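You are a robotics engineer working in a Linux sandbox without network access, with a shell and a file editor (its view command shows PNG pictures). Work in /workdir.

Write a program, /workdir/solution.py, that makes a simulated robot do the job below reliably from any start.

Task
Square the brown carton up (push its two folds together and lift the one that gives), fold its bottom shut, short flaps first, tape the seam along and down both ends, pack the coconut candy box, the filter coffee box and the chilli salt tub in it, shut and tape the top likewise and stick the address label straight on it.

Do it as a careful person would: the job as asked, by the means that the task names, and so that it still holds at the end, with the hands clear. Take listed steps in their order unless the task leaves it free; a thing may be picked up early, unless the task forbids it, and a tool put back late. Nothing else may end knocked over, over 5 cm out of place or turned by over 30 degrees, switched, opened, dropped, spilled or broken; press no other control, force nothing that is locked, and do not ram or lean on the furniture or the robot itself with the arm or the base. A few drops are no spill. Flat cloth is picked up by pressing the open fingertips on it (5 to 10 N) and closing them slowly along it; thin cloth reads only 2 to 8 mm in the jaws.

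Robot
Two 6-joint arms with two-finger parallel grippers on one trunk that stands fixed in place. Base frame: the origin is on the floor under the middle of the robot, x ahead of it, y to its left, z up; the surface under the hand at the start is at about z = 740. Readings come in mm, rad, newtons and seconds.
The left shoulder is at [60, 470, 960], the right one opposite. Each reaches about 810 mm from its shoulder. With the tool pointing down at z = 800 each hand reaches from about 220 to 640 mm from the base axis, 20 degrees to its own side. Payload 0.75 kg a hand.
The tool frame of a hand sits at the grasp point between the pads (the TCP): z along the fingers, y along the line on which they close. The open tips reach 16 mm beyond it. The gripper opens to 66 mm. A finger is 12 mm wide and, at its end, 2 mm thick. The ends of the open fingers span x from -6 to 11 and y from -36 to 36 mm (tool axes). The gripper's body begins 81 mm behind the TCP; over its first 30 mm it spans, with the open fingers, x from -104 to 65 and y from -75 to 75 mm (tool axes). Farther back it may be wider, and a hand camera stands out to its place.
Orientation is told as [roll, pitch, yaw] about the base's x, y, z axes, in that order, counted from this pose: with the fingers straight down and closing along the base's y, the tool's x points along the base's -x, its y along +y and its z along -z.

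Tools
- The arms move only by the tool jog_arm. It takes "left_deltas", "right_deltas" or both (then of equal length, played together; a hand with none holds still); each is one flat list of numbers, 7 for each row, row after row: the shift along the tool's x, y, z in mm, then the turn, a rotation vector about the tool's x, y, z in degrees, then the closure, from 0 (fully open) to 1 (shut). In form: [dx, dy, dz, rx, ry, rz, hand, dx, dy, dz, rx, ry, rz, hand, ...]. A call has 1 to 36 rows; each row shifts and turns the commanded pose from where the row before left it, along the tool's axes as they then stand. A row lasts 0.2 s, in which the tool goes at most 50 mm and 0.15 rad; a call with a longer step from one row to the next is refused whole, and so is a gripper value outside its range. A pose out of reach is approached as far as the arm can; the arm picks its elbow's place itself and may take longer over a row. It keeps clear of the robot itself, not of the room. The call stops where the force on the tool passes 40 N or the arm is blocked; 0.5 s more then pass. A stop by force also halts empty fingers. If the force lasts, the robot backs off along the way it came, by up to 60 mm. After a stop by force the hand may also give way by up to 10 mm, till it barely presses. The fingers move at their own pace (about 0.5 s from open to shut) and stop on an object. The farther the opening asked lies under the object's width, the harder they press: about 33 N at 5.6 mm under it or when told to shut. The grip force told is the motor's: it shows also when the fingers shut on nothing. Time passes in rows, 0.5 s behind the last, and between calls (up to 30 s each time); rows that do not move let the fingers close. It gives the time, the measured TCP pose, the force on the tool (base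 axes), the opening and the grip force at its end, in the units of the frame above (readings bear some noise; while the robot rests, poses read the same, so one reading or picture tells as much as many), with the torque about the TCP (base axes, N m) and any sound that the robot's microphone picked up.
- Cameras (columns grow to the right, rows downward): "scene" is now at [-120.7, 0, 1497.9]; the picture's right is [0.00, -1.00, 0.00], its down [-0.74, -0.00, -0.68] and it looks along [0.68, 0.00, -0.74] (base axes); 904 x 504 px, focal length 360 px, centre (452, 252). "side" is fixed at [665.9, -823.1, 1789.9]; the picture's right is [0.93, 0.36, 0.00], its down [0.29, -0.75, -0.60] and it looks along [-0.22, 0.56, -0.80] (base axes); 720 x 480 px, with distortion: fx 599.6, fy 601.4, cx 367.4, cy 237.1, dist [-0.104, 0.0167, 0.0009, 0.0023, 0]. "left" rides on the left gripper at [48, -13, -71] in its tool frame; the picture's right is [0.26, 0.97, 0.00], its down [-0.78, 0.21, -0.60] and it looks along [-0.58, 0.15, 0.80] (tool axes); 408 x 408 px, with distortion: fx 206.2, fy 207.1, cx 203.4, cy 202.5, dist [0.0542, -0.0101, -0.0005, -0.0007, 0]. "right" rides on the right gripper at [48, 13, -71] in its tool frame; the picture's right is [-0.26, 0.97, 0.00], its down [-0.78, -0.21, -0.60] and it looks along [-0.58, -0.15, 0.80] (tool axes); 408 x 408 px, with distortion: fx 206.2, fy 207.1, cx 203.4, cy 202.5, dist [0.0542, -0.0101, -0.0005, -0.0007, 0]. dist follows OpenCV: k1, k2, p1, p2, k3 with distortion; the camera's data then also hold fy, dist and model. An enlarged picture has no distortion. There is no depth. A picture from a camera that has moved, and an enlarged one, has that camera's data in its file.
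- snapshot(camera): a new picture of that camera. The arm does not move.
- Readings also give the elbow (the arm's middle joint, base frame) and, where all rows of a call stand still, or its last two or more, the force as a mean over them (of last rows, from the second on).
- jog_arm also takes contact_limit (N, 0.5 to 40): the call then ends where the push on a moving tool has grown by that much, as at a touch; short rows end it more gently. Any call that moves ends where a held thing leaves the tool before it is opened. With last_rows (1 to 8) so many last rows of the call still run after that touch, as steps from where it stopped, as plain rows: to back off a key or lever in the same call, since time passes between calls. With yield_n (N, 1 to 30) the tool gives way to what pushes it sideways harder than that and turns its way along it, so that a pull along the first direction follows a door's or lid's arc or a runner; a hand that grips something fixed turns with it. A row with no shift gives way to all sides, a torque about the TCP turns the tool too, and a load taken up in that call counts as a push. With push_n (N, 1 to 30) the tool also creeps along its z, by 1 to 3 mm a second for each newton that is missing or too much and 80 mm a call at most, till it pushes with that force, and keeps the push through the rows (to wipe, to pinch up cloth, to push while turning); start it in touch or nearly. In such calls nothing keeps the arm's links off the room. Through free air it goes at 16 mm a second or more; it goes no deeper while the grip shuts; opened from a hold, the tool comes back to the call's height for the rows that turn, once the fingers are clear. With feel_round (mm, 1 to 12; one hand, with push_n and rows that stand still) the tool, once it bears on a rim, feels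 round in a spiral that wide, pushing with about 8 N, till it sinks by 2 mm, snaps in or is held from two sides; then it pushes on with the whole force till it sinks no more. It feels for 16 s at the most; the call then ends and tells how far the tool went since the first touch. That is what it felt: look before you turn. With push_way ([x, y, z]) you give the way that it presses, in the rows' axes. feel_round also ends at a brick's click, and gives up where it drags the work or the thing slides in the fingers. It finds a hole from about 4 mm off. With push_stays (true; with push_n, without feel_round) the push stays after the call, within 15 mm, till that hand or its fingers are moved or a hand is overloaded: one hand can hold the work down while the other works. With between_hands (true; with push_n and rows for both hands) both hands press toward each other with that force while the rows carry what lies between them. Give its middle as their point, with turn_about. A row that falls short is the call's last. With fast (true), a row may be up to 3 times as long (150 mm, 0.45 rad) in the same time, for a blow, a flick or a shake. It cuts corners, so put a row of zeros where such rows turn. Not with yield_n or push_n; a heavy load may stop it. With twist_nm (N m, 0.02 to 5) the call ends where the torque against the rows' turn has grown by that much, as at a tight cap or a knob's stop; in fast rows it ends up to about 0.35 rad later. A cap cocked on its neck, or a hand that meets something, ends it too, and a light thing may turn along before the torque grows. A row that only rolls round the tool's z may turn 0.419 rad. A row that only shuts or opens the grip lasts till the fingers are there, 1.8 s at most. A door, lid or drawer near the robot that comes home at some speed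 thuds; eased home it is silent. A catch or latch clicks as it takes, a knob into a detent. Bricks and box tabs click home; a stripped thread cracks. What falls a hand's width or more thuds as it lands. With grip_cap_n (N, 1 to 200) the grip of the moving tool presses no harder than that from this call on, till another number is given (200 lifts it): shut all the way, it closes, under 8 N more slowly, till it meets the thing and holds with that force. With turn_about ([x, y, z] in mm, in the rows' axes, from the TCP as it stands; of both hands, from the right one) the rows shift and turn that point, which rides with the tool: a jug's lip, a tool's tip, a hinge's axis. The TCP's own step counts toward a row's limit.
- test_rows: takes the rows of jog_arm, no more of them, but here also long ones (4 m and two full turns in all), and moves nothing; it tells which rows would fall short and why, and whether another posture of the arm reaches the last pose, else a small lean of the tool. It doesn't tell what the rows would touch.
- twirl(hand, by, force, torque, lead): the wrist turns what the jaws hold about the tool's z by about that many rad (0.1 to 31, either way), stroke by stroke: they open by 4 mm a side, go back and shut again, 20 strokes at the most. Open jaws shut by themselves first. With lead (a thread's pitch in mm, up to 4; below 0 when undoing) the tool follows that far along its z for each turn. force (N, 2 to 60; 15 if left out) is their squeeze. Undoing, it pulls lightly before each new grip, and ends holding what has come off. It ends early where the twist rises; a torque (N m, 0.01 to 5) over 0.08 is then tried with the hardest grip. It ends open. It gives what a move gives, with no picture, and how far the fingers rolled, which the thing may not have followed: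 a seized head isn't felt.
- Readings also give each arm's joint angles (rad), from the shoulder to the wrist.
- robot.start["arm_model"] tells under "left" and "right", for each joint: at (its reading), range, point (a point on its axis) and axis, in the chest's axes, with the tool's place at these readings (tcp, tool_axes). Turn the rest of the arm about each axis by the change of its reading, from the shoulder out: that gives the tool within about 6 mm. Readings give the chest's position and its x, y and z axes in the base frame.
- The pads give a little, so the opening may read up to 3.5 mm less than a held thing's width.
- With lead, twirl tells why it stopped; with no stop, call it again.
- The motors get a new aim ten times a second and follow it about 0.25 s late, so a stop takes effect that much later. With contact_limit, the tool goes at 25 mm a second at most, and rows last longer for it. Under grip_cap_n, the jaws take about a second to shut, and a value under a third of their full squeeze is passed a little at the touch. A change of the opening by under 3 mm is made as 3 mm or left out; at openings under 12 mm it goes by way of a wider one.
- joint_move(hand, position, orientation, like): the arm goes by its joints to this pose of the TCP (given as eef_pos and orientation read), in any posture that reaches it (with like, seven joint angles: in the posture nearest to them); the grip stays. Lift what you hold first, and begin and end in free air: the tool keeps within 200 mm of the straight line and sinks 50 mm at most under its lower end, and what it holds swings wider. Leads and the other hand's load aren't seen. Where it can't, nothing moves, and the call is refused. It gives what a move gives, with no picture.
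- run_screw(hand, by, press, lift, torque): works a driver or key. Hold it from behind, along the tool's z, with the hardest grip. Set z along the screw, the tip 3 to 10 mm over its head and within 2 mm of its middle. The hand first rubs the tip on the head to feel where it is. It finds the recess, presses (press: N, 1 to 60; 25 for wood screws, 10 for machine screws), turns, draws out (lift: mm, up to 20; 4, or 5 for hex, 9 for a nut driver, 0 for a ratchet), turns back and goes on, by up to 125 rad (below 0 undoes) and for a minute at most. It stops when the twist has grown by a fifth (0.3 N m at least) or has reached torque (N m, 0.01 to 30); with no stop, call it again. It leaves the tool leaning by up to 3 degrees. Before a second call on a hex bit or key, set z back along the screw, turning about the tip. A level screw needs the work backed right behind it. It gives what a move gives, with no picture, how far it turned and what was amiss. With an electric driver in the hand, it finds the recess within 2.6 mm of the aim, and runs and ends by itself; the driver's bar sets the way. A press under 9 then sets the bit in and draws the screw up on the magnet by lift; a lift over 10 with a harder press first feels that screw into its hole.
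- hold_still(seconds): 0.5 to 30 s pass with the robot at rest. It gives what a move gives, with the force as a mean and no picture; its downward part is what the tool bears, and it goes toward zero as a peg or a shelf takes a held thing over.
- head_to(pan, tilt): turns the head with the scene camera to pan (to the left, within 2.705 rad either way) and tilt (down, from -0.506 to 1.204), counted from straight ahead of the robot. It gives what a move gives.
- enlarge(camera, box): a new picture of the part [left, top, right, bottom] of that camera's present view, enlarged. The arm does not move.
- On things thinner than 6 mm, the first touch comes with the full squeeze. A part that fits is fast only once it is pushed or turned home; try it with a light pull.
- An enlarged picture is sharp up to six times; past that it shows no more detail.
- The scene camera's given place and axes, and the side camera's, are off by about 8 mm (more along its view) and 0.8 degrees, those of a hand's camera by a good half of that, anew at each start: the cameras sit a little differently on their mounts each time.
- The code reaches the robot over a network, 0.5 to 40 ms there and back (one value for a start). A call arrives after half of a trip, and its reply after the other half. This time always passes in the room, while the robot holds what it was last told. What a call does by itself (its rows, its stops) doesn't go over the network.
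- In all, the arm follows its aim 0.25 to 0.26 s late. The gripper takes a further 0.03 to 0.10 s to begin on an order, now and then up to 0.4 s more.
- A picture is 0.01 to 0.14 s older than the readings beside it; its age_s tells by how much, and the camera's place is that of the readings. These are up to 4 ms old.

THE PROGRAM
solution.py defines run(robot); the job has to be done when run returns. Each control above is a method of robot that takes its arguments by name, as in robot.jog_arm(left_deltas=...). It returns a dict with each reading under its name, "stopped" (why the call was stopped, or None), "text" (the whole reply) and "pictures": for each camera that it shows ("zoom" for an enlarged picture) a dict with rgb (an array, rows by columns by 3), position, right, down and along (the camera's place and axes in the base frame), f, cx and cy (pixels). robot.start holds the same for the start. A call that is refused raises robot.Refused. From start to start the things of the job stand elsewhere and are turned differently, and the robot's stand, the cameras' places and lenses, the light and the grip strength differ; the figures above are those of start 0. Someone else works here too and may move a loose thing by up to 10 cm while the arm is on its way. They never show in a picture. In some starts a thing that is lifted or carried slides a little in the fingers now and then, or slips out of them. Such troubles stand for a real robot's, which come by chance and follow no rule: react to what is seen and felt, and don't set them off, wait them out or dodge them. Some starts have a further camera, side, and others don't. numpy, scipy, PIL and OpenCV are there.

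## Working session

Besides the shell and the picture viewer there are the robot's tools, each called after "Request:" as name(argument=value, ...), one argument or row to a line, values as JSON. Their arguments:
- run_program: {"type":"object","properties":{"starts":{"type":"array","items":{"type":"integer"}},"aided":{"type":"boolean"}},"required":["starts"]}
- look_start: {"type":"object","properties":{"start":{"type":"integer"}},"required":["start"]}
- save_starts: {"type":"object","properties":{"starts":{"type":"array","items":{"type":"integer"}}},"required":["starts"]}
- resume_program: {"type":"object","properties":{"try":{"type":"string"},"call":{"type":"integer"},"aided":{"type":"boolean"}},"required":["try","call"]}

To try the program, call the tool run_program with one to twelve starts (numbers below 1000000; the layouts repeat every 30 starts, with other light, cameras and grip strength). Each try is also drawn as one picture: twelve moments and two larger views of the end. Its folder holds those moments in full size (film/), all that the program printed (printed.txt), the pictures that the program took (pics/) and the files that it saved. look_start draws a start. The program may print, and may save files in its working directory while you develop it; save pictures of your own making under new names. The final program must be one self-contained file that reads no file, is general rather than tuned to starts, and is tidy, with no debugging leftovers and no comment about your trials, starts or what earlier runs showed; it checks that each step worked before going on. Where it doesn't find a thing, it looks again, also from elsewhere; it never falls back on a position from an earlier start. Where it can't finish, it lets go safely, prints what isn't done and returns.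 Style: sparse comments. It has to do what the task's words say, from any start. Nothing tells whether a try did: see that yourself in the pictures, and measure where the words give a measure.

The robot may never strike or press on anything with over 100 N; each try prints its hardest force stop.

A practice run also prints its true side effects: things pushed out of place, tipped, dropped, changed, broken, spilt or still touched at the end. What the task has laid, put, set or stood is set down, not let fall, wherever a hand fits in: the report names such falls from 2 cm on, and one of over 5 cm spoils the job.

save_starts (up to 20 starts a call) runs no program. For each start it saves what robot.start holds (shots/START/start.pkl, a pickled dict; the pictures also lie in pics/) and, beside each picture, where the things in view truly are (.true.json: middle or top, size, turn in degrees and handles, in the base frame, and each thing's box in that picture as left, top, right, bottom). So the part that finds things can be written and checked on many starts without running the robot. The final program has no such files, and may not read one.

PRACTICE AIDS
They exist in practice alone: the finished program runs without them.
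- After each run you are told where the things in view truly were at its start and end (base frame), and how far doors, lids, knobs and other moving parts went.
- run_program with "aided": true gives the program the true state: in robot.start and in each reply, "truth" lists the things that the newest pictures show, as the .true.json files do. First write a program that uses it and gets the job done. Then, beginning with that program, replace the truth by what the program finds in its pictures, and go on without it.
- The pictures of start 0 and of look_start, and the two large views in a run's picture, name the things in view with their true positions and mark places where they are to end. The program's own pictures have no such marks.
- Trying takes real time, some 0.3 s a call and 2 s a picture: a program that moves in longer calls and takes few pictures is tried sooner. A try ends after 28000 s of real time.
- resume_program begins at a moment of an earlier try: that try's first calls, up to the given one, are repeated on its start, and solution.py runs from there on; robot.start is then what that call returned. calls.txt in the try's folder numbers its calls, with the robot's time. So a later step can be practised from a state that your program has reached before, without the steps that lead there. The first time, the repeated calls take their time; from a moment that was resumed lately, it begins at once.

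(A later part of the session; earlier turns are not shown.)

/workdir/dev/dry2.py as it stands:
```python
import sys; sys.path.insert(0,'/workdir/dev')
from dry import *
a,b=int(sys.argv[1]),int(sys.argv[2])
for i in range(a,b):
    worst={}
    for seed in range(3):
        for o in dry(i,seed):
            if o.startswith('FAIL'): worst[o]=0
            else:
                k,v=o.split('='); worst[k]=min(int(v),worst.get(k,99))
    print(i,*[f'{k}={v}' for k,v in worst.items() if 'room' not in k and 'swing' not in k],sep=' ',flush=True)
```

```bash
cd /workdir && ls && ls src dev keep && diff <(cat keep/sol_103.py) solution.py && echo same && diff -r keep/src_103 src
```

```text
dev
fitk.py
fitlag.py
fitlag2.py
keep
lay.py
mk.sh
mk2.sh
mk3.sh
mkfinal.sh
mont.py
pics
runs
shots
solution.py
src
st.py
stages.txt
stages2.txt
start0
t1.py
t10.py
t11.py
t12.py
t13.py
t2.py
t3.py
t4.py
t5.py
t6.py
t7.py
t8.py
t9.py
tab.py
v
dev:
bot.py
caltest.py
drop.py
drop2.py
drop3.py
dry.py
dry2.py
e1.py
e10.py
e11.py
e2.py
e3.py
e4.py
e5.py
e6.py
e7.py
e8.py
e9.py
edge.py
edges.pkl
ends.py
f.sh
fake.py
falltest.py
fv.py
guns.pkl
hometest.py
kin.py
l.sh
l3.py
l5.py
l6.py
l7.py
layouts.py
lg.sh
load.py
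mont.py
off.py
pics.py
r.py
rollstat.py
s1.py
s2.py
s3.py
s4.py
shove.py
sub.py
t_fall.py
t_lean.py
t_room.py
t_slide.py
t_tape.py
t_tape2.py
tail.py
viz.py
walls.py
x1.py
x2.py
x3.py
x4.py

keep:
sol_092.py
sol_097.py
sol_103.py
src_092
src_094
src_096
src_097
src_103

src:
a_geom.py
b_robot.py
c_vision.py
d_start.py
e_erect.py
f_close.py
g_tape.py
h_pack.py
i_label.py
z_run.py
same
diff -r keep/src_103/c_vision.py src/c_vision.py
372,373c372,375
<         roll, red, plate = ((mask * sight.weight(*colours)).sum() for mask, (_, *colours) in zip(masks, layers))
<         return (roll + red + plate) * (quality > .8 and red > 4000 * sight.scale(outline[0]) ** 2), pose(*x)
---
>         roll, red, plate = ((mask * sight.weight(*colours)).sum() / sight.scale(outline[0]) ** 2
>                             for mask, (_, *colours) in zip(masks, layers))
>         print('fallen parts', vec(roll, red, plate).round(-2), round(quality, 2)) if quality > .8 and red > 4000 else 0  # DEV
>         return (roll + red + plate) * (quality > .8 and red > 4000 and roll + plate > 1000), pose(*x)
diff -r keep/src_103/g_tape.py src/g_tape.py
36a37,43
> def look_behind_carton(job):
>     job.right.enter([Way(vec(job.work[0] + 110, -330, TABLE + 300), aimed(35, 100), OPEN)])
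>     sight = job.right.look()
>     job.right.park()
>     return sight
> 
> 
41c48,50
<     return search(job.rig, lambda sight: find_fallen_gun(sight, carton), expected.P, 460)
---
>     with suppress(Failed):
>         return search(job.rig, lambda sight: find_fallen_gun(sight, carton), expected.P, 460)
>     return find_fallen_gun(look_behind_carton(job), carton)
94a104,119
> def lifting(job, gun, lean):
>     """Down to the handle and up with it. An upturned gun is taken with the hand turned round, a far one is drawn nearer."""
>     yaw, upturned, P = heading(gun.R[:, 0]), gun.R[2, 2] < 0, gun.at(*GRIP)
>     out = (P - SHOULDER['right']) * vec(1, 1, 0)
> 
>     def way(up, lean, ahead=0, gap=58, twist=1.):
>         nearer = unit(out) * max(0, norm(out) - 470) * up / 250 * (not gap)
>         turn = np.clip(wrap(yaw + 180 * upturned - heading(out)), -168, 168) * twist
>         R = Rz(heading(out) + turn) @ Ry(lean if upturned else -lean) @ DOWN
>         return Way(P + Rz(yaw) @ vec(ahead, 0, up) - nearer, R, gap)
> 
>     untwist = [way(260, 0, -20, 0, .5)] * bool(upturned or abs(gun.yaw) > 80)
>     return [way(110, lean), way(40, lean), way(0, lean), way(80, lean, 10, 0), way(160, lean / 2, 0, 0),
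>             way(250, 0, -20, 0), *untwist, showing_gun(job)]
> 
> 
96c121,125
<     """Where the gun lies, after laying a fallen one flat and clear."""
---
>     """Where the gun lies and how the hand leans to take it, after laying a fallen one flat, clear and within reach."""
>     def worth(lean):
>         ways = [way.moved(way.R @ TIP) for way in lifting(job, gun, lean)]
>         return min(job.right.best_posture(ways)[0] / .03, min(hand_room(job, way) for way in ways[:4]) / 15, 1)
> 
99,103c128,131
<         room = min(hand_room(job, Way(gun.at(*GRIP) - Z * 16, aimed(heading(gun.R[:, 0]), dip), 58)) for dip in (75, 90))
<         print('gun room', round(room), gun.R[2].round(1))  # DEV
<         leans = .5 < gun.R[2, 2] < .95
<         if job.gun_left or room > 10 and not on_edge(gun) and not leans:
<             return gun
---
>         lean, leans = max((15, 0, -18), key=worth), .5 < gun.R[2, 2] < .95
>         print('gun room', lean, round(worth(lean), 2), gun.R[2].round(1))  # DEV
>         if job.gun_left or worth(lean) > .6 and not on_edge(gun) and not leans:
>             return gun, lean
119c147
<     gun = find_gun_to_take(job)
---
>     gun, slant = find_gun_to_take(job)
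121,137c149
< 
<     def way(up, lean, ahead=0, gap=58, twist=1.):
<         """An upturned gun is taken with the hand turned round, a far one is drawn nearer as it rises."""
<         yaw, upturned, P = heading(gun.R[:, 0]), gun.R[2, 2] < 0, gun.at(*GRIP)
<         out = (P - SHOULDER['right']) * vec(1, 1, 0)
<         nearer = unit(out) * max(0, norm(out) - 470) * up / 250 * (not gap)
<         turn = np.clip(wrap(yaw + 180 * upturned - heading(out)), -168, 168) * twist
<         R = Rz(heading(out) + turn) @ Ry(lean if upturned else -lean) @ DOWN
<         return Way(P + Rz(yaw) @ vec(ahead, 0, up) - nearer, R, gap)
< 
<     def path(lean):
<         untwist = [way(260, 0, -20, 0, .5)] * bool(gun.R[2, 2] < 0 or abs(gun.yaw) > 80)
<         return [way(110, lean), way(40, lean), way(0, lean), way(80, lean, 10, 0), way(160, lean / 2, 0, 0),
<                 way(250, 0, -20, 0), *untwist, showing_gun(job)]
< 
<     slant = max((15, 0, -18), key=lambda lean: min(right.best_posture(path(lean))[0], .03))
<     right.enter(path(slant))
---
>     right.enter(lifting(job, gun, slant))
143c155
<     ways = path(slant)
---
>     ways = lifting(job, gun, slant)
```

```bash
cd /workdir && cat src/g_tape.py
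```

```text
# ---------------------------------------------------------------- the tape gun

IN_LINE = frame(-X, Z)


def gun_in_hand(tilt, slip, across):
    """The gun's pose in the tool's axes."""
    R = Rx(1) @ Ry(tilt) @ IN_LINE
    return Pose(vec(across, 0, 6) + R @ (X * slip - GRIP), R)


def find_held_gun(sight, hand):
    def placed(*parts):
        return lambda *x: [hand.place(gun_in_hand(*x).place(points)) for points in parts]

    layer = placed(GUN_HANDLE, GUN_ROLL), ['card', 'red'], ['table', 'white']
    x, quality = sight.fit([layer], [(tilt, 0, -4) for tilt in range(-45, 31, 15)], (4, 6, 3), doubt=vec(90, 20, 4))
    print('held gun', x.round(1), round(quality, 2), gun_in_hand(*x).at(*ROLLER).round(1), end=' ')  # DEV
    if quality < .7 or abs(x[1]) > 45 or sight.share(placed(GUN_ROLL)(*x), 'card') < .15:
        raise Failed('the tape gun is not seen in the hand')
    return x


def see_held_gun(job):
    """Look at the hanging gun edge-on, and make its roller the working point."""
    rig, right = job.rig, job.right
    hand = Pose(*right.now[:2])
    x = find_held_gun(rig.look(hand.at(0, 0, 100), 320), hand)
    job.gun = gun_in_hand(*x)
    right.load = job.gun.at(30, 0, 0), Z * 4.5
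    print(gun_rel(job))  # DEV
    return x[0]


def look_behind_carton(job):
    job.right.enter([Way(vec(job.work[0] + 110, -330, TABLE + 300), aimed(35, 100), OPEN)])
    sight = job.right.look()
    job.right.park()
    return sight


def see_gun(job, expected):
    if job.gun_left:
        return search(job.rig, lambda sight: find_gun(sight, expected), expected.P)
    carton = job.box.place(carton_shape(90, LONG_DOWN, STRAIGHT))
    with suppress(Failed):
        return search(job.rig, lambda sight: find_fallen_gun(sight, carton), expected.P, 460)
    return find_fallen_gun(look_behind_carton(job), carton)


def showing_gun(job, lean=0):
    P = vec(job.work[0] + 60, -500, TABLE + 290)
    return Way(P, Rz(heading(P - job.rig.wide.origin) + 90) @ Ry(-lean) @ DOWN, 0)


def on_edge(gun):
    return abs(gun.R[2, 2]) < .5


def hand_room(job, way):
    """How far the hand keeps from the carton and the robot's trunk."""
    return clearance(hand_points(way), [(job.box, vec(88, 118, 85)), TRUNK])


def draw_gun(job, gun):
    """Press on top of the roll and draw it to the open table; if it stands on edge, across, until it falls over."""
    right, hub = job.right, gun.at(*HUB)
    top, along, sink = hub + Z * 26, unit((showing_gun(job).P - Y * 40 - hub) * vec(1, 1, 0)), 0
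    if on_edge(gun):
        top, along, sink = hub + Z * 54, gun.R[:, 2] * (1 if gun.R[:, 2] @ along > .3 else -1), 17

    def path(R):
        return [Way(top + along * by + Z * up, R, 0, -Z * force) for by, up, force in (
            (0, 90, 0), (0, 20, 0), (0, 0, 0), (0, 0, 6), (45, 0, 6), (90, -sink, 3 if sink else 6), (90, 90, 0))]

    def worth(ways):
        return right.best_posture(ways)[0] > 0, min(20, *[hand_room(job, way) for way in ways])

    out, inward = heading(top - SHOULDER['right']), heading(job.box.P - top)
    ways = max((path(aimed(*lean)) for lean in ((out, 80), (out, 100), (inward, 65), (inward, 50))), key=worth)
    right.enter(ways)
    right.go(*ways[1:], step=12)
    right.park()


def lay_gun_flat(job, gun):
    """Take a leaning gun by the neck of its handle and lay it on the open table."""
    right, flat = job.right, Pose(vec(job.work[0] + 20, -490, GUN_HEIGHT), Rz(-20))

    def at_neck(pose, gap):
        return Way(pose.at(-52, -17, -10), aimed(heading(pose.R[:, 0]), 108), gap)

    ways = [at_neck(gun, 58).backed(110), at_neck(gun, 58), at_neck(gun, 0), at_neck(flat, 0).moved(Z * 50),
            at_neck(flat, 0), at_neck(flat, 58), at_neck(flat, 58).backed(100)]
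    right.enter(ways)
    for way in ways[1:]:
        right.go(way, step=12, hold=3)
        print('lay', lags(job))  # DEV
    right.park()


def lifting(job, gun, lean):
    """Down to the handle and up with it. An upturned gun is taken with the hand turned round, a far one is drawn nearer."""
    yaw, upturned, P = heading(gun.R[:, 0]), gun.R[2, 2] < 0, gun.at(*GRIP)
    out = (P - SHOULDER['right']) * vec(1, 1, 0)

    def way(up, lean, ahead=0, gap=58, twist=1.):
        nearer = unit(out) * max(0, norm(out) - 470) * up / 250 * (not gap)
        turn = np.clip(wrap(yaw + 180 * upturned - heading(out)), -168, 168) * twist
        R = Rz(heading(out) + turn) @ Ry(lean if upturned else -lean) @ DOWN
        return Way(P + Rz(yaw) @ vec(ahead, 0, up) - nearer, R, gap)

    untwist = [way(260, 0, -20, 0, .5)] * bool(upturned or abs(gun.yaw) > 80)
    return [way(110, lean), way(40, lean), way(0, lean), way(80, lean, 10, 0), way(160, lean / 2, 0, 0),
            way(250, 0, -20, 0), *untwist, showing_gun(job)]


def find_gun_to_take(job):
    """Where the gun lies and how the hand leans to take it, after laying a fallen one flat, clear and within reach."""
    def worth(lean):
        ways = [way.moved(way.R @ TIP) for way in lifting(job, gun, lean)]
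        return min(job.right.best_posture(ways)[0] / .03, min(hand_room(job, way) for way in ways[:4]) / 15, 1)

    gun = see_gun(job, job.gun_home)
    for _ in range(4):
        lean, leans = max((15, 0, -18), key=worth), .5 < gun.R[2, 2] < .95
        print('gun room', lean, round(worth(lean), 2), gun.R[2].round(1))  # DEV
        if job.gun_left or worth(lean) > .6 and not on_edge(gun) and not leans:
            return gun, lean
        (lay_gun_flat if leans else draw_gun)(job, gun)
        gun = see_gun(job, gun)
    raise Failed('the tape gun does not lie free')


def reaches_left_end(job):
    """Whether the gun is tilted far enough in the fingers for that."""
    ways = [rolling(job, ON_END + 12, DOWN_END, 3), rolling(job, ON_END - 10, LID + 6, 8)]
    return job.right.best_posture([way.moved(-way.R @ job.gun.at(*ROLLER)) for way in ways])[0] > .27


def take_gun(job):
    """Lift the gun by its handle; its weight swings it down until it hangs in line with the fingers."""
    right = job.right
    right.withdraw()
    gun, slant = find_gun_to_take(job)
    right.work_with(ZERO)
    right.enter(lifting(job, gun, slant))
    if job.gun_left:
        gun = see_gun(job, gun)
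        if norm(gun.P - job.gun_left.P) > 15:
            job.gun_home = gun
        job.gun_left = gun
    ways = lifting(job, gun, slant)
    right.go(*ways[:2])
    right.go(ways[2], step=15)
    right.grip(0, grip_cap_n=200)
    if not 15 < right.gap < 28:
        right.grip(58)
        raise Failed('the handle of the tape gun is not in the fingers')
    job.gun, job.gun_left = gun_in_hand(0, 0, -4), None
    right.mind('tape gun')
    right.load = Z * 60, Z * 3.5
    right.go(*ways[3:], step=20)
    lean = 17 - see_held_gun(job)
    for _ in range(3):
        right.go(showing_gun(job, lean), turn=.08, hold=2)
        right.go(showing_gun(job, 10), turn=.08, hold=1)
        if see_held_gun(job) > 9 and reaches_left_end(job):
            break
        lean += 10
    right.work_with(job.gun.at(*ROLLER))


def put_gun_back(job):
    """Stand the gun on its nose and let it down about that."""
    right, home = job.right, job.gun_home
    lean = max(heading(job.gun.R[::-2, 0]), 10) + 20
    right.work_with(ZERO)

    def way(pitch, slant, up=0):
        P = home.at(141, -17, -29) + home.R @ Ry(pitch) @ vec(-235, 0, 29)
        return Way(P + Z * up, home.R @ Ry(-slant) @ DOWN, 0)

    right.go(way(70, lean, 70), way(70, lean, 20), turn=.1)
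    right.load = Z * 60, Z * 3
    right.go(way(68, lean), way(50, 28), way(30, 20), way(15, 15), way(0, 15, -1), step=14)
    right.load = ZERO, ZERO
    print('laid', lags(job), truth_gun(job).P)  # DEV
    right.grip(50)
    job.gun = None
    right.shift(Z * 130, step=25)
    right.work_with(TIP)
    gun = search(job.rig, lambda sight: find_gun(sight, home), home.P)
    print('back', gun.P - home.P, gun.yaw - home.yaw)  # DEV
    if norm(gun.P - home.P) > 35 or abs(wrap(gun.yaw - home.yaw)) > 20:
        raise Failed('the tape gun is not back in its place')
    job.gun_left = gun


def return_gun(job):
    """Fetch the gun if it has fallen, or was not seen back in its place."""
    if not job.gun_left:
        see_box(job, LONG_DOWN)
        take_gun(job)
        put_gun_back(job)


# ---------------------------------------------------------------- taping

END = HALF_LENGTH + BOARD
ON_TOP, ON_END, DOWN_END = LID + 12.5, END + 12.5, LID - 66


def rolling(job, y, z, slant, x=0):
    """The roller at that place over the seam, with the gun slanting to the right."""
    box = job.box
    return Way(box.at(x + (-2, 0, -8, 6, -14, 12)[job.tries % 6], y, z), box.R @ Rx(slant) @ DOWN @ IN_LINE @ job.gun.R.T, 0)


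def hover(job, *stations):
    job.right.go(*[rolling(job, *station) for station in stations], turn=.1)


def stroke(job, push, *stations):
    """Set the roller on at the first station with just that force, and roll it through the others."""
    rig, left, right = job.rig, job.left, job.right
    push, ways = job.box.R @ push, [rolling(job, *station) for station in stations]
    hold = left.goal
    braced = hold.pushing(hold.F - push * vec(.7, .7, 0))
    widest = right.gap + 2.5
    trace(job, 'hover')  # DEV
    right.go(ways[0].moved(-14 * unit(push)), step=12)
    rig.both((braced, right.goal.pushing(push)), step=5)
    rig.settle(right, widest=widest)
    trace(job, 'on')  # DEV
    miss = right.goal.P - ways[0].P
    for way in ways[1:]:
        rig.both((braced, way.moved(miss).pushing(push)), step=10, turn=.08)
        trace(job, 'at')  # DEV
    rig.both((hold, ways[-1].moved(-10 * unit(push))), step=12)


def bare_spots(sight, box, spots):
    """Those of the spots (y, z) on the seam's line that look no different from the card beside them."""
    def tint(y, z, xs):
        return sight.tint(box.place(cuboid(xs, (y,), (z,))))

    print([round(norm(tint(*spot, range(-9, 10, 2)) - tint(*spot, [*range(-62, -40, 2), *range(42, 64, 2)])), 2) for spot in spots])  # DEV
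    return [spot for spot in spots
            if norm(tint(*spot, range(-9, 10, 2)) - tint(*spot, [*range(-62, -40, 2), *range(42, 64, 2)])) < .07]


def seam_is_bare(job):
    return len(bare_spots(job.rig.look(job.box.at(0, 0, LID), 260), job.box, [(y, LID) for y in range(-45, 20, 10)])) > 3


def tack(job):
    """A first piece of tape keeps the long flaps down."""
    hover(job, (-240, ON_TOP + 10, 30), (-130, ON_TOP + 40, 40), (0, ON_TOP + 18, 40, 3))
    stroke(job, -Z * 8, (0, ON_TOP, 40, 3), (-70, ON_TOP, 40, 3))
    hover(job, (-220, ON_TOP + 50, 40))
    if seam_is_bare(job):
        raise Failed('the tape has not taken')


def holding(box, x, height=0):
    return Way(box.at(x, 50, LID + height), box.R @ aimed(-42, 35), 0)


def hold_down(job, x):
    """The left fingertips press on the top, x from the seam."""
    left, box = job.left, job.box
    left.go(Way(left.goal.P), Way(left.goal.P + Z * 10), holding(box, x, 20), step=20)
    left.go(holding(box, x, 4), holding(box, x, 4).pushing(-Z * 20), step=10)
    job.rig.settle(left)


def run_tape(job):
    """Up the left end, along the seam and down the right end, where the blade cuts."""
    left, box = job.left, job.box
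    left.withdraw()
    left.enter([holding(box, -54, 30).backed(60), holding(box, -54), holding(box, 0)])
    unmoved(job, SHUT)
    hold_down(job, -54)
    hover(job, (-110, ON_TOP + 45, 38), (ON_END + 22, ON_TOP + 25, 25), (ON_END + 18, LID - 20, 12), (ON_END + 12, DOWN_END, 3))
    stroke(job, -Y * 6, (ON_END - 10, DOWN_END, 3), (ON_END - 10, LID + 6, 8))
    hover(job, (ON_END + 5, ON_TOP + 20, 15), (60, ON_TOP + 18, 25, 2))
    stroke(job, -Z * 8, (60, ON_TOP, 25, 2), (95, ON_TOP, 25, 2), (-END - 25, ON_TOP, 30, 7))
    hover(job, (-ON_END - 40, ON_TOP + 5, 45), (-ON_END - 25, LID - 20, 64))
    hold_down(job, 0)
    stroke(job, Y * 7, *[(-ON_END - 4, LID - depth, slant) for depth, slant in ((20, 64), (5, 64), (56, 64), (56, 42))])
    hover(job, (-ON_END - 120, DOWN_END + 30, 30))
    trace(job, 'off')  # DEV
    left.withdraw()


def clear_gun(job):
    """From wherever the roller is, take the gun up and to the right of the carton."""
    right, box = job.right, job.box
    _, y, z = (right.now.P - box.P) @ box.R
    if right.point[2] > 100 and y > -ON_END - 60:
        aside = 20 * np.sign(y) * (z < LID + 8)
        right.go(right.now.moved(box.R @ vec(0, aside, 10)), rolling(job, y + aside, ON_TOP + 40, 25 if y > 0 else 40),
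                 rolling(job, -220, ON_TOP + 50, 40), step=20)


def check_tape(job):
    rig, box = job.rig, job.box
    views = at_ends(Pose(box.at(0, 0, LID + 10), box.R), END + 80, 32, 0, OPEN)
    rig.enter([raised(views, 40), views])
    rig.both(views)
    box = see_box(job, SHUT)
    bare = bare_spots(rig.look(box.at(0, 0, LID), 260), box, [(y, LID) for y in range(-104, 105, 13)])
    depths = (12, 23, 34, 45) if job.tries < 4 else (12, 23, 34)
    for arm in rig.arms:
        bare += bare_spots(arm.look(), box, [(END * arm.outward[1], LID - depth) for depth in depths])
    return bare


def tape(job):
    return_gun(job)
    if not job.taped:
        hold_flaps(job)
        see_box(job, SHUT)
        take_gun(job)
        if seam_is_bare(job):
            tack(job)
        run_tape(job)
        job.taped = True
        put_gun_back(job)
    bare, job.taped = check_tape(job), False
    if bare:
        raise Failed('the tape does not cover the seam and both ends')


# ---------------------------------------------------------------- turning the carton upright

BALANCE, ROLLING = 10, INVERTED + 45


def turning(job, start, u, z, dip, reach=112):
    """Both hands at that part of the half turn from the start to the work place."""
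    P = start.P + (job.work - start.P) * u
    return at_ends(Pose(vec(*P[:2], z), Rz(start.yaw * (1 - u))), reach, dip, 180 - 180 * u)


def half_turn(job, start):
    """From over the inverted carton's end walls to over the work place."""
    low = INVERTED - BALANCE
    stages = [(0, ROLLING, -20, 190), (0, low + 10, -20, 150), (0, low, -20, 130), (0, low, -20), (0, low + 30, -8)]
    stages += [(u, ROLLING, 14 * u - 7) for u in np.linspace(0, 1, 13)[1:-1]] + [(1, INVERTED, 7)]
    return [turning(job, start, *stage) for stage in stages]


def clear_of_feeder(job):
    """Where the carton is, after sliding it if the left hand's camera would pass too near the label feeder."""
    def rooms(start):
        return [clearance(np.vstack([hand_points(way) for way in ways]), obstacles(job, carton=False))
                for ways in zip(*half_turn(job, start))]

    def worth(start):
        left, right = rooms(start)
        return min(left, 22) + min(right, 4) - norm(start.P - job.work) / 8 - abs(start.yaw) / 4

    box = centred(job, SHUT)
    print('turn rooms', np.round(rooms(box)))  # DEV
    if rooms(box)[0] > 10:
        return box
    best = max((Pose(job.work + vec(x, y, 0), Rz(yaw)) for x in (0, -15) for y in (0, -15, -30) for yaw in (0, 4, 8)), key=worth)
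    print('better', best.P, best.yaw, np.round(rooms(best)))  # DEV
    return slide(job, SHUT, best.P, best.yaw) if rooms(best)[0] > rooms(box)[0] + 4 else box


def turn_over(job):
    """Squeeze the end walls at the carton's balance and roll it upright."""
    rig, start = job.rig, clear_of_feeder(job)
    path = half_turn(job, start)

    def landing(up, dip=30, reach=112):
        return turning(job, start, 1, UPRIGHT + BALANCE + up, dip, reach)

    rig.enter(path + [landing(0), landing(70, 30, 190)])
    unmoved(job, SHUT)
    rig.both(*path[1:3])
    rig.both(path[3], squeezing(path[3], 16), step=10, hold=1)
    print('squeeze', lags(job), truth_box(job))  # DEV
    rig.both(squeezing(path[4], 16), step=10)
    print('lifted', lags(job), truth_box(job))  # DEV
    rig.both(*[squeezing(pair, 16) for pair in path[5:]], step=20, turn=.1)
    print('rolled', lags(job), truth_box(job))  # DEV
    rig.both(*[squeezing(landing(up, dip), 16) for up, dip in ((32, 13), (12, 23), (-4, 30))], step=12, hold=1)
    print('down', lags(job), truth_box(job))  # DEV
    rig.both(landing(-2), landing(2, 30, 125), step=8)
    rig.both(landing(70, 30, 190))
    job.box, job.folded = Pose(vec(*job.work[:2], UPRIGHT), np.eye(3)), False
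    see_box(job, STRAIGHT)
```

```bash
cd /workdir && cat mk3.sh mkfinal.sh && cat dev/drop3.py && cat /tmp/t190.py; cat src/z_run.py
```

```text
#!/bin/bash
# dev build: ./mk3.sh [extra files]   (lines ending '# FINAL' are left out)
cat src/[a-z]_*.py dev/tail.py "$@" | sed 's/^.*# FINAL$//' > solution.py
python3 -c "import solution"
#!/bin/bash
# final build: drops '# DEV' lines
cat src/[a-z]_*.py | grep -v '# DEV$' | sed 's/  # FINAL$//' > solution.py
python3 -c "import solution"


def true_rest(job):
    g = truth(job).get('red tape gun')
    if not g: return None
    C, H = vec(*g['centre']), vec(*g['handles'][0]); best = []
    for R0, *_ in GUN_RESTS:
        R1 = Rz(g['yaw']) @ R0
        def res(w):
            R = rot(w) @ R1
            return np.r_[(R @ vec(-93.2, -17, 0) - (H - C)) / .5, (math.acos(np.clip(R[2, 2], -1, 1)) / DEG - g['tilt']) / .4, wrap(heading(R[:, 0]) - g['yaw']) / .4, w / .3]
        s = least_squares(res, np.ones(3) * .01); best.append((s.cost, rot(s.x) @ R1))
    return Pose(C, min(best, key=lambda o: o[0])[1])
_see_gun = see_gun

def see_gun(job, expected):
    if job.gun_left: return _see_gun(job, expected)
    try: gun, err = _see_gun(job, expected), None
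    except Failed as e: gun, err = None, e
    TRUTH.pop('red tape gun', None); job.rig.look(expected.P, 500); r = job.rig.call('enlarge', camera='scene', box=[452, 200, 752, 400])
    T = true_rest(job); n = job.rig.n
    if T:
        s = job.rig.look(T.P, 460); pickle.dump((s.picture, job.rig.camera_error, job.rig.table_colour, T.P, T.R), open(f'fallen{n}.pkl', 'wb'))
        print('TRUE', n, T.P, 'yaw', round(heading(T.R[:, 0])), 'up', T.R[2].round(2), 'seen', gun and ((gun.at(*GRIP) - T.at(*GRIP)).round(), round(norm(rotvec(gun.R @ T.R.T)) / DEG)))
    else: print('TRUE', n, 'none', gun and gun.P); shot(job, f'none{n}', expected.P, 700, False)
    if err: raise err
    return gun
COUNT = [None]
_row = Arm.row
def row(arm, way):
    r = _row(arm, way)
    if arm.side == 'right' and arm.held and COUNT[0] is not None:
        COUNT[0] -= 1
        if COUNT[0] == 0: print('DROP at', way.P.round())
        if -5 < COUNT[0] <= 0: r[6] = .45
    return r
Arm.row = row
_tape = tape
def tape(job):
    rng = np.random.default_rng(int(job.gun_home.P[0] * 1000) + job.rig.n)
    COUNT[0] = int(rng.integers(10, 72)) if not job.tries else None
    try: _tape(job)
    finally: COUNT[0] = None
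STEPS = [(n, tape if f is _tape else f, t) for n, f, t in STEPS]
TRIES = 6
exec(open('dev/off.py').read().replace("l if not l.endswith('# DEV') else ''","l if not l.endswith('# DEV') or 'fallen' in l else ''"))
import json
from PIL import Image
def load(f):
    j=json.load(open(f+'.json')); j['rgb']=np.array(Image.open(f+'.png').convert('RGB')); return j
d='runs/103_start190/pics/'
tc=find_table_colour(load(d+'004_scene')['rgb'])
ims=[]
for n in ('292','293','303','320','327'):
    s=Sight(load(d+n+'_zoom'),np.zeros(6),tc)
    sh=lambda x,y,yaw: [p for up in (LONG_DOWN,SHUT) for p in Pose(vec(x,y,INVERTED),Rz(yaw)).place(carton_shape(90,up,STRAIGHT))]
    x=s.fit([(sh,['card'],['table'])],[vec(350,-200,-20)],(8,8,4))[0]
    try:
        g=find_fallen_gun(s,sh(*x)); print(n,x,g.P.round(),g.R[2].round(1),g.yaw)
        im=s.rgb.copy()
        for part,c in ((GUN_HANDLE,(0,255,0)),(GUN_ROLL,(255,255,0))):
            cv2.drawContours(im,cv2.findContours(s.draw([g.place(part)]).astype(np.uint8),0,1)[0],-1,c,1)
    except Failed as e: print(n,e); im=s.rgb.copy()
    im[s.classes['red']]=(255,0,255)
    ims.append(cv2.resize(im,(750,420)))
Image.fromarray(np.vstack([np.hstack(ims[:2]),np.hstack(ims[2:4])])).save('v/m.png')


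# ---------------------------------------------------------------- the job

STEPS = [('finding the things', survey, 2), ('squaring the carton up', square_up, 5), ('standing it bottom up', stand, 3),
         ('folding the bottom shut', shut, 4), ('taping the bottom', tape, 8), ('turning the carton upright', turn_over, 3),
         ('packing the goods', pack, 8), ('folding the top shut', shut, 4), ('taping the top', tape, 8),
         ('sticking the label on', stick_label, 4)]


def let_go(job):
    """Put the tape gun down if it is in the hand, and park both arms."""
    for _ in range(3):
        try:
            job.right.check_hold()
            if job.gun and job.right.held:
                clear_gun(job)
                put_gun_back(job)
            job.gun = None
            return job.rig.withdraw()
        except TROUBLES as failure:
            print('While letting go:', failure)
    with suppress(*TROUBLES):
        job.rig.park()


def attempt(job, name, step, tries):
    tries = min(tries, TRIES)  # DEV
    for job.tries in range(tries):
        try:
            step(job)
            return True
        except TROUBLES as failure:
            print(f'Trouble {name}: {failure}.')
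            trouble(job, failure)  # DEV
            let_go(job)
    return False


def run(robot):
    job = Job(Rig(robot))
    begin(job)  # DEV
    for done, step in enumerate(STEPS):
        if done < job.done: continue  # DEV
        if done >= LAST: return  # DEV
        if not attempt(job, *step):
            print('Not done:', ', '.join(name for name, _, _ in STEPS[done:]) + '.')
            return
        job.done = done + 1; mark(job, step[1].__name__)  # DEV
    print('The carton is packed, taped and labelled.')
```

```bash
cd /workdir && (timeout 560 python3 dev/dry2.py 0 15 > /tmp/d1.txt 2>&1 &) ; timeout 560 python3 dev/dry2.py 15 30 > /tmp/d2.txt 2>&1; sleep 5; tail -n 20 /tmp/d1.txt /tmp/d2.txt | cut -c1-200
```

```text
==> /tmp/d1.txt <==
0 5turn_over.turn_over.r-things=0 1square_up.square.l-things=1
1 1square_up.crack.r-things=-6 5turn_over.turn_over.r-things=2
2 1square_up.crack.l-things=3 1square_up.square.l-things=3 3shut.crease/jump.r-jumpbox=6
3 1square_up.square.l-things=0 7shut.crease/jump.r-jumpbox=7
4 6pack.pick.l-things=0
5 1square_up.square.l-things=3
6
7 3shut.crease/jump.r-jumpbox=6
8
9
10
11 FAIL 3shut ['shut', 'fold_short_flaps'] the left arm has no way through [[439.0, -40.0, 983.0], [435.0, -89.0,=0 4tape.run_tape/jump.l-jumpbox=-6
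12 5turn_over.turn_over.r-things=0 1square_up.crack.r-things=2
13 1square_up.crack.r-things=-1 5turn_over.turn_over.r-things=0
14 5turn_over.turn_over.r-things=0

==> /tmp/d2.txt <==
15 1square_up.square.l-things=3
16 3shut.crease/jump.r-jumpbox=5 6pack.pick.l-things=2
17
18 3shut.crease/jump.r-jumpbox=5
19 1square_up.square.l-things=1 5turn_over.turn_over.r-things=0 1square_up.crack.r-things=-4
20
21
22
23 3shut.crease/jump.r-jumpbox=5
24 1square_up.withdraw.r-things=-3 1square_up.crack.r-things=-12 1square_up.square.r-things=1 3shut.crease/jump.r-jumpbox=5
25 1square_up.square.l-things=-2 6pack.pick.l-things=3
26 1square_up.square.l-things=2 1square_up.crack.l-things=1
27 1square_up.square.l-things=3 2stand.stand.l-things=1 7shut.crease/jump.r-jumpbox=7 3shut.crease/jump.r-jumpbox=4
28 3shut.crease/jump.r-jumpbox=7 7shut.crease/jump.r-jumpbox=8
29
```

```bash
cd /workdir && python3 /tmp/t190.py; cat dev/dry2.py | head -60; cat dev/t_fall.py
```

```text
fallen []
292 the tape gun is not seen
fallen parts [   0. 7400.    0.] 1.0
fallen parts [-400. 7400.    0.] 0.85
fallen parts [-1000. 11000.     0.] 0.84
fallen parts [-700. 9500.    0.] 0.86
fallen parts [-400. 6400.    0.] 0.81
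fallen parts [-400. 7300.    0.] 0.88
fallen parts [-1000. 10900.     0.] 0.83
fallen [0. 0. 0. 0. 0. 0. 0. 0. 0. 0.]
293 the tape gun is not seen
fallen parts [   0. 7400.    0.] 1.0
fallen parts [-400. 7300.    0.] 0.86
fallen parts [-1100. 11000.     0.] 0.81
fallen [0. 0. 0. 0. 0. 0. 0. 0. 0. 0.]
303 the tape gun is not seen
fallen parts [   0. 7400.    0.] 1.0
fallen parts [-400. 7400.    0.] 0.85
fallen parts [  -0. 6100.    0.] 0.93
fallen [0. 0. 0. 0. 0. 0. 0. 0. 0. 0.]
320 the tape gun is not seen
fallen parts [  -0. 6400.    0.] 0.94
fallen parts [-1000.  9500.     0.] 0.81
fallen parts [-400. 6100.    0.] 0.8
fallen parts [-1100.  9800.     0.] 0.8
fallen parts [-300. 5600.    0.] 0.89
fallen parts [-100. 5200.    0.] 0.88
fallen parts [-200. 4700.    0.] 0.87
fallen parts [  -0. 4300.    0.] 0.99
fallen parts [-200. 6700.    0.] 0.94
fallen [0. 0. 0. 0. 0. 0. 0. 0. 0. 0. 0. 0. 0. 0. 0.]
327 the tape gun is not seen
import sys; sys.path.insert(0,'/workdir/dev')
from dry import *
a,b=int(sys.argv[1]),int(sys.argv[2])
for i in range(a,b):
    worst={}
    for seed in range(3):
        for o in dry(i,seed):
            if o.startswith('FAIL'): worst[o]=0
            else:
                k,v=o.split('='); worst[k]=min(int(v),worst.get(k,99))
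    print(i,*[f'{k}={v}' for k,v in worst.items() if 'room' not in k and 'swing' not in k],sep=' ',flush=True)
"""Kinematic coverage of fetching a fallen gun: python3 dev/t_fall.py N [seed]"""
import sys,collections
N=int(sys.argv[1]); SEED=int(sys.argv[2]) if len(sys.argv)>2 else 0
exec(open('/workdir/dev/dry.py').read().split("if __name__")[0])
BODY=np.vstack([GUN_ROLL,cuboid(np.linspace(-153,-23,6),(-28,-6),(-16,16)),GUN_NOSE,GUN_PLATE])
def blocks(job): return [(job.box,vec(84,114,54)),(Pose(vec(*job.box.P[:2],790),job.box.R),vec(84,114,50))]
def see_gun(job,expected): return W.gun
def see_box(job,*a): return job.box
def search(rig,find,near=None,height=0): return W.job.gun_home
def check(arm,q,jump=False):
    job=W.job; p,R=chain(arm.side,q)[:2]
    pts=hand_points(Way(p+R@TIP,R,arm.goal.gap)); w,e=chain(arm.side,q)[3],chain(arm.side,q)[2]
    note('box',clearance(pts,blocks(job))); note('trunk',clearance(pts,[(Pose(vec(0,0,700),np.eye(3)),vec(175,700,137))]))
    note('arm',clearance(np.linspace(e,w,8),blocks(job))-35)
_draw=draw_gun
def draw_gun(job,gun):
    _draw(job,gun); W.plan.append('draw')
    hub=gun.at(*HUB); new=W.pts[-1]; d=(new-hub)*vec(1,1,0)
    if on_edge(gun):
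        R=Rz(heading(gun.R[:,0]))@(np.eye(3) if gun.R[:,2]@d<0 else Rx(180)); hub=hub+unit(d)*70
    else:
        tail=gun.at(-120,-17,0); hub2=hub+d*.9; R=Rz(.6*wrap(heading(hub2-tail)-heading(hub-tail)))@gun.R; hub=hub2
    W.gun=Pose(vec(*(hub-R@HUB)[:2],GUN_HEIGHT),R)
_park=Arm.park
def park(arm): W.pts.append(arm.goal.P); _park(arm)
Arm.park=park
stat=collections.Counter()
for n in range(N):
    i=n%30; dry.__defaults__; rng=np.random.default_rng(n+SEED*1000)
    _S=STEPS; STEPS=STEPS[:1]; dry(i); STEPS=_S; job=W.job; W.pts=[]; W.step=''
    job.folded=True; job.gun_left=None
    for _ in range(200):
        job.box=Pose(vec(*job.work[:2]+rng.uniform(-25,15,2),(INVERTED,UPRIGHT)[n//30%2]),Rz(rng.uniform(-12,12)))
        nose=vec(rng.uniform(350,600),rng.uniform(-560,-350),0); rest,h=GUN_RESTS[rng.choice(3,p=(.45,.3,.25))]; R=Rz(rng.uniform(0,360))@rest
        gun=Pose(vec(*(nose-R@ROLLER)[:2],h),R); pts=gun.place(BODY)
        if clearance(pts,blocks(job))>2 and gun.at(*HUB)[0]>job.edge+10 and pts[:,0].min()>180 and gun.at(*HUB)[1]>-640 and pts[:,0].max()<720: break
    W.gun=gun; res='ok'
    for job.tries in range(3):
        try: return_gun(job); res='ok'; break
        except Failed as e:
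            res=f'FAIL {[f.function for f in inspect.trace()][1:4]} {str(e)[:28]}'; job.gun=None; job.gun_left=None
            for a in job.rig.arms: a.point=TIP; a.held=None; a.motors=np.r_[PARKED,RESTING]; a.resync()
    bad=[f'{a}.{k}={v:.0f}' for (s,a,k),v in W.notes.items() if k in('box','trunk','arm') and v<0]
    stat[res[:4],bool(bad)]+=1
    if res!='ok' or bad: print(n,'box',job.box.P.round(),'hub',gun.at(*HUB).round(),'yaw',round(heading(gun.R[:,0])),'up',gun.R[2,2].round(),res,W.plan,*bad,flush=True)
print(stat)
```

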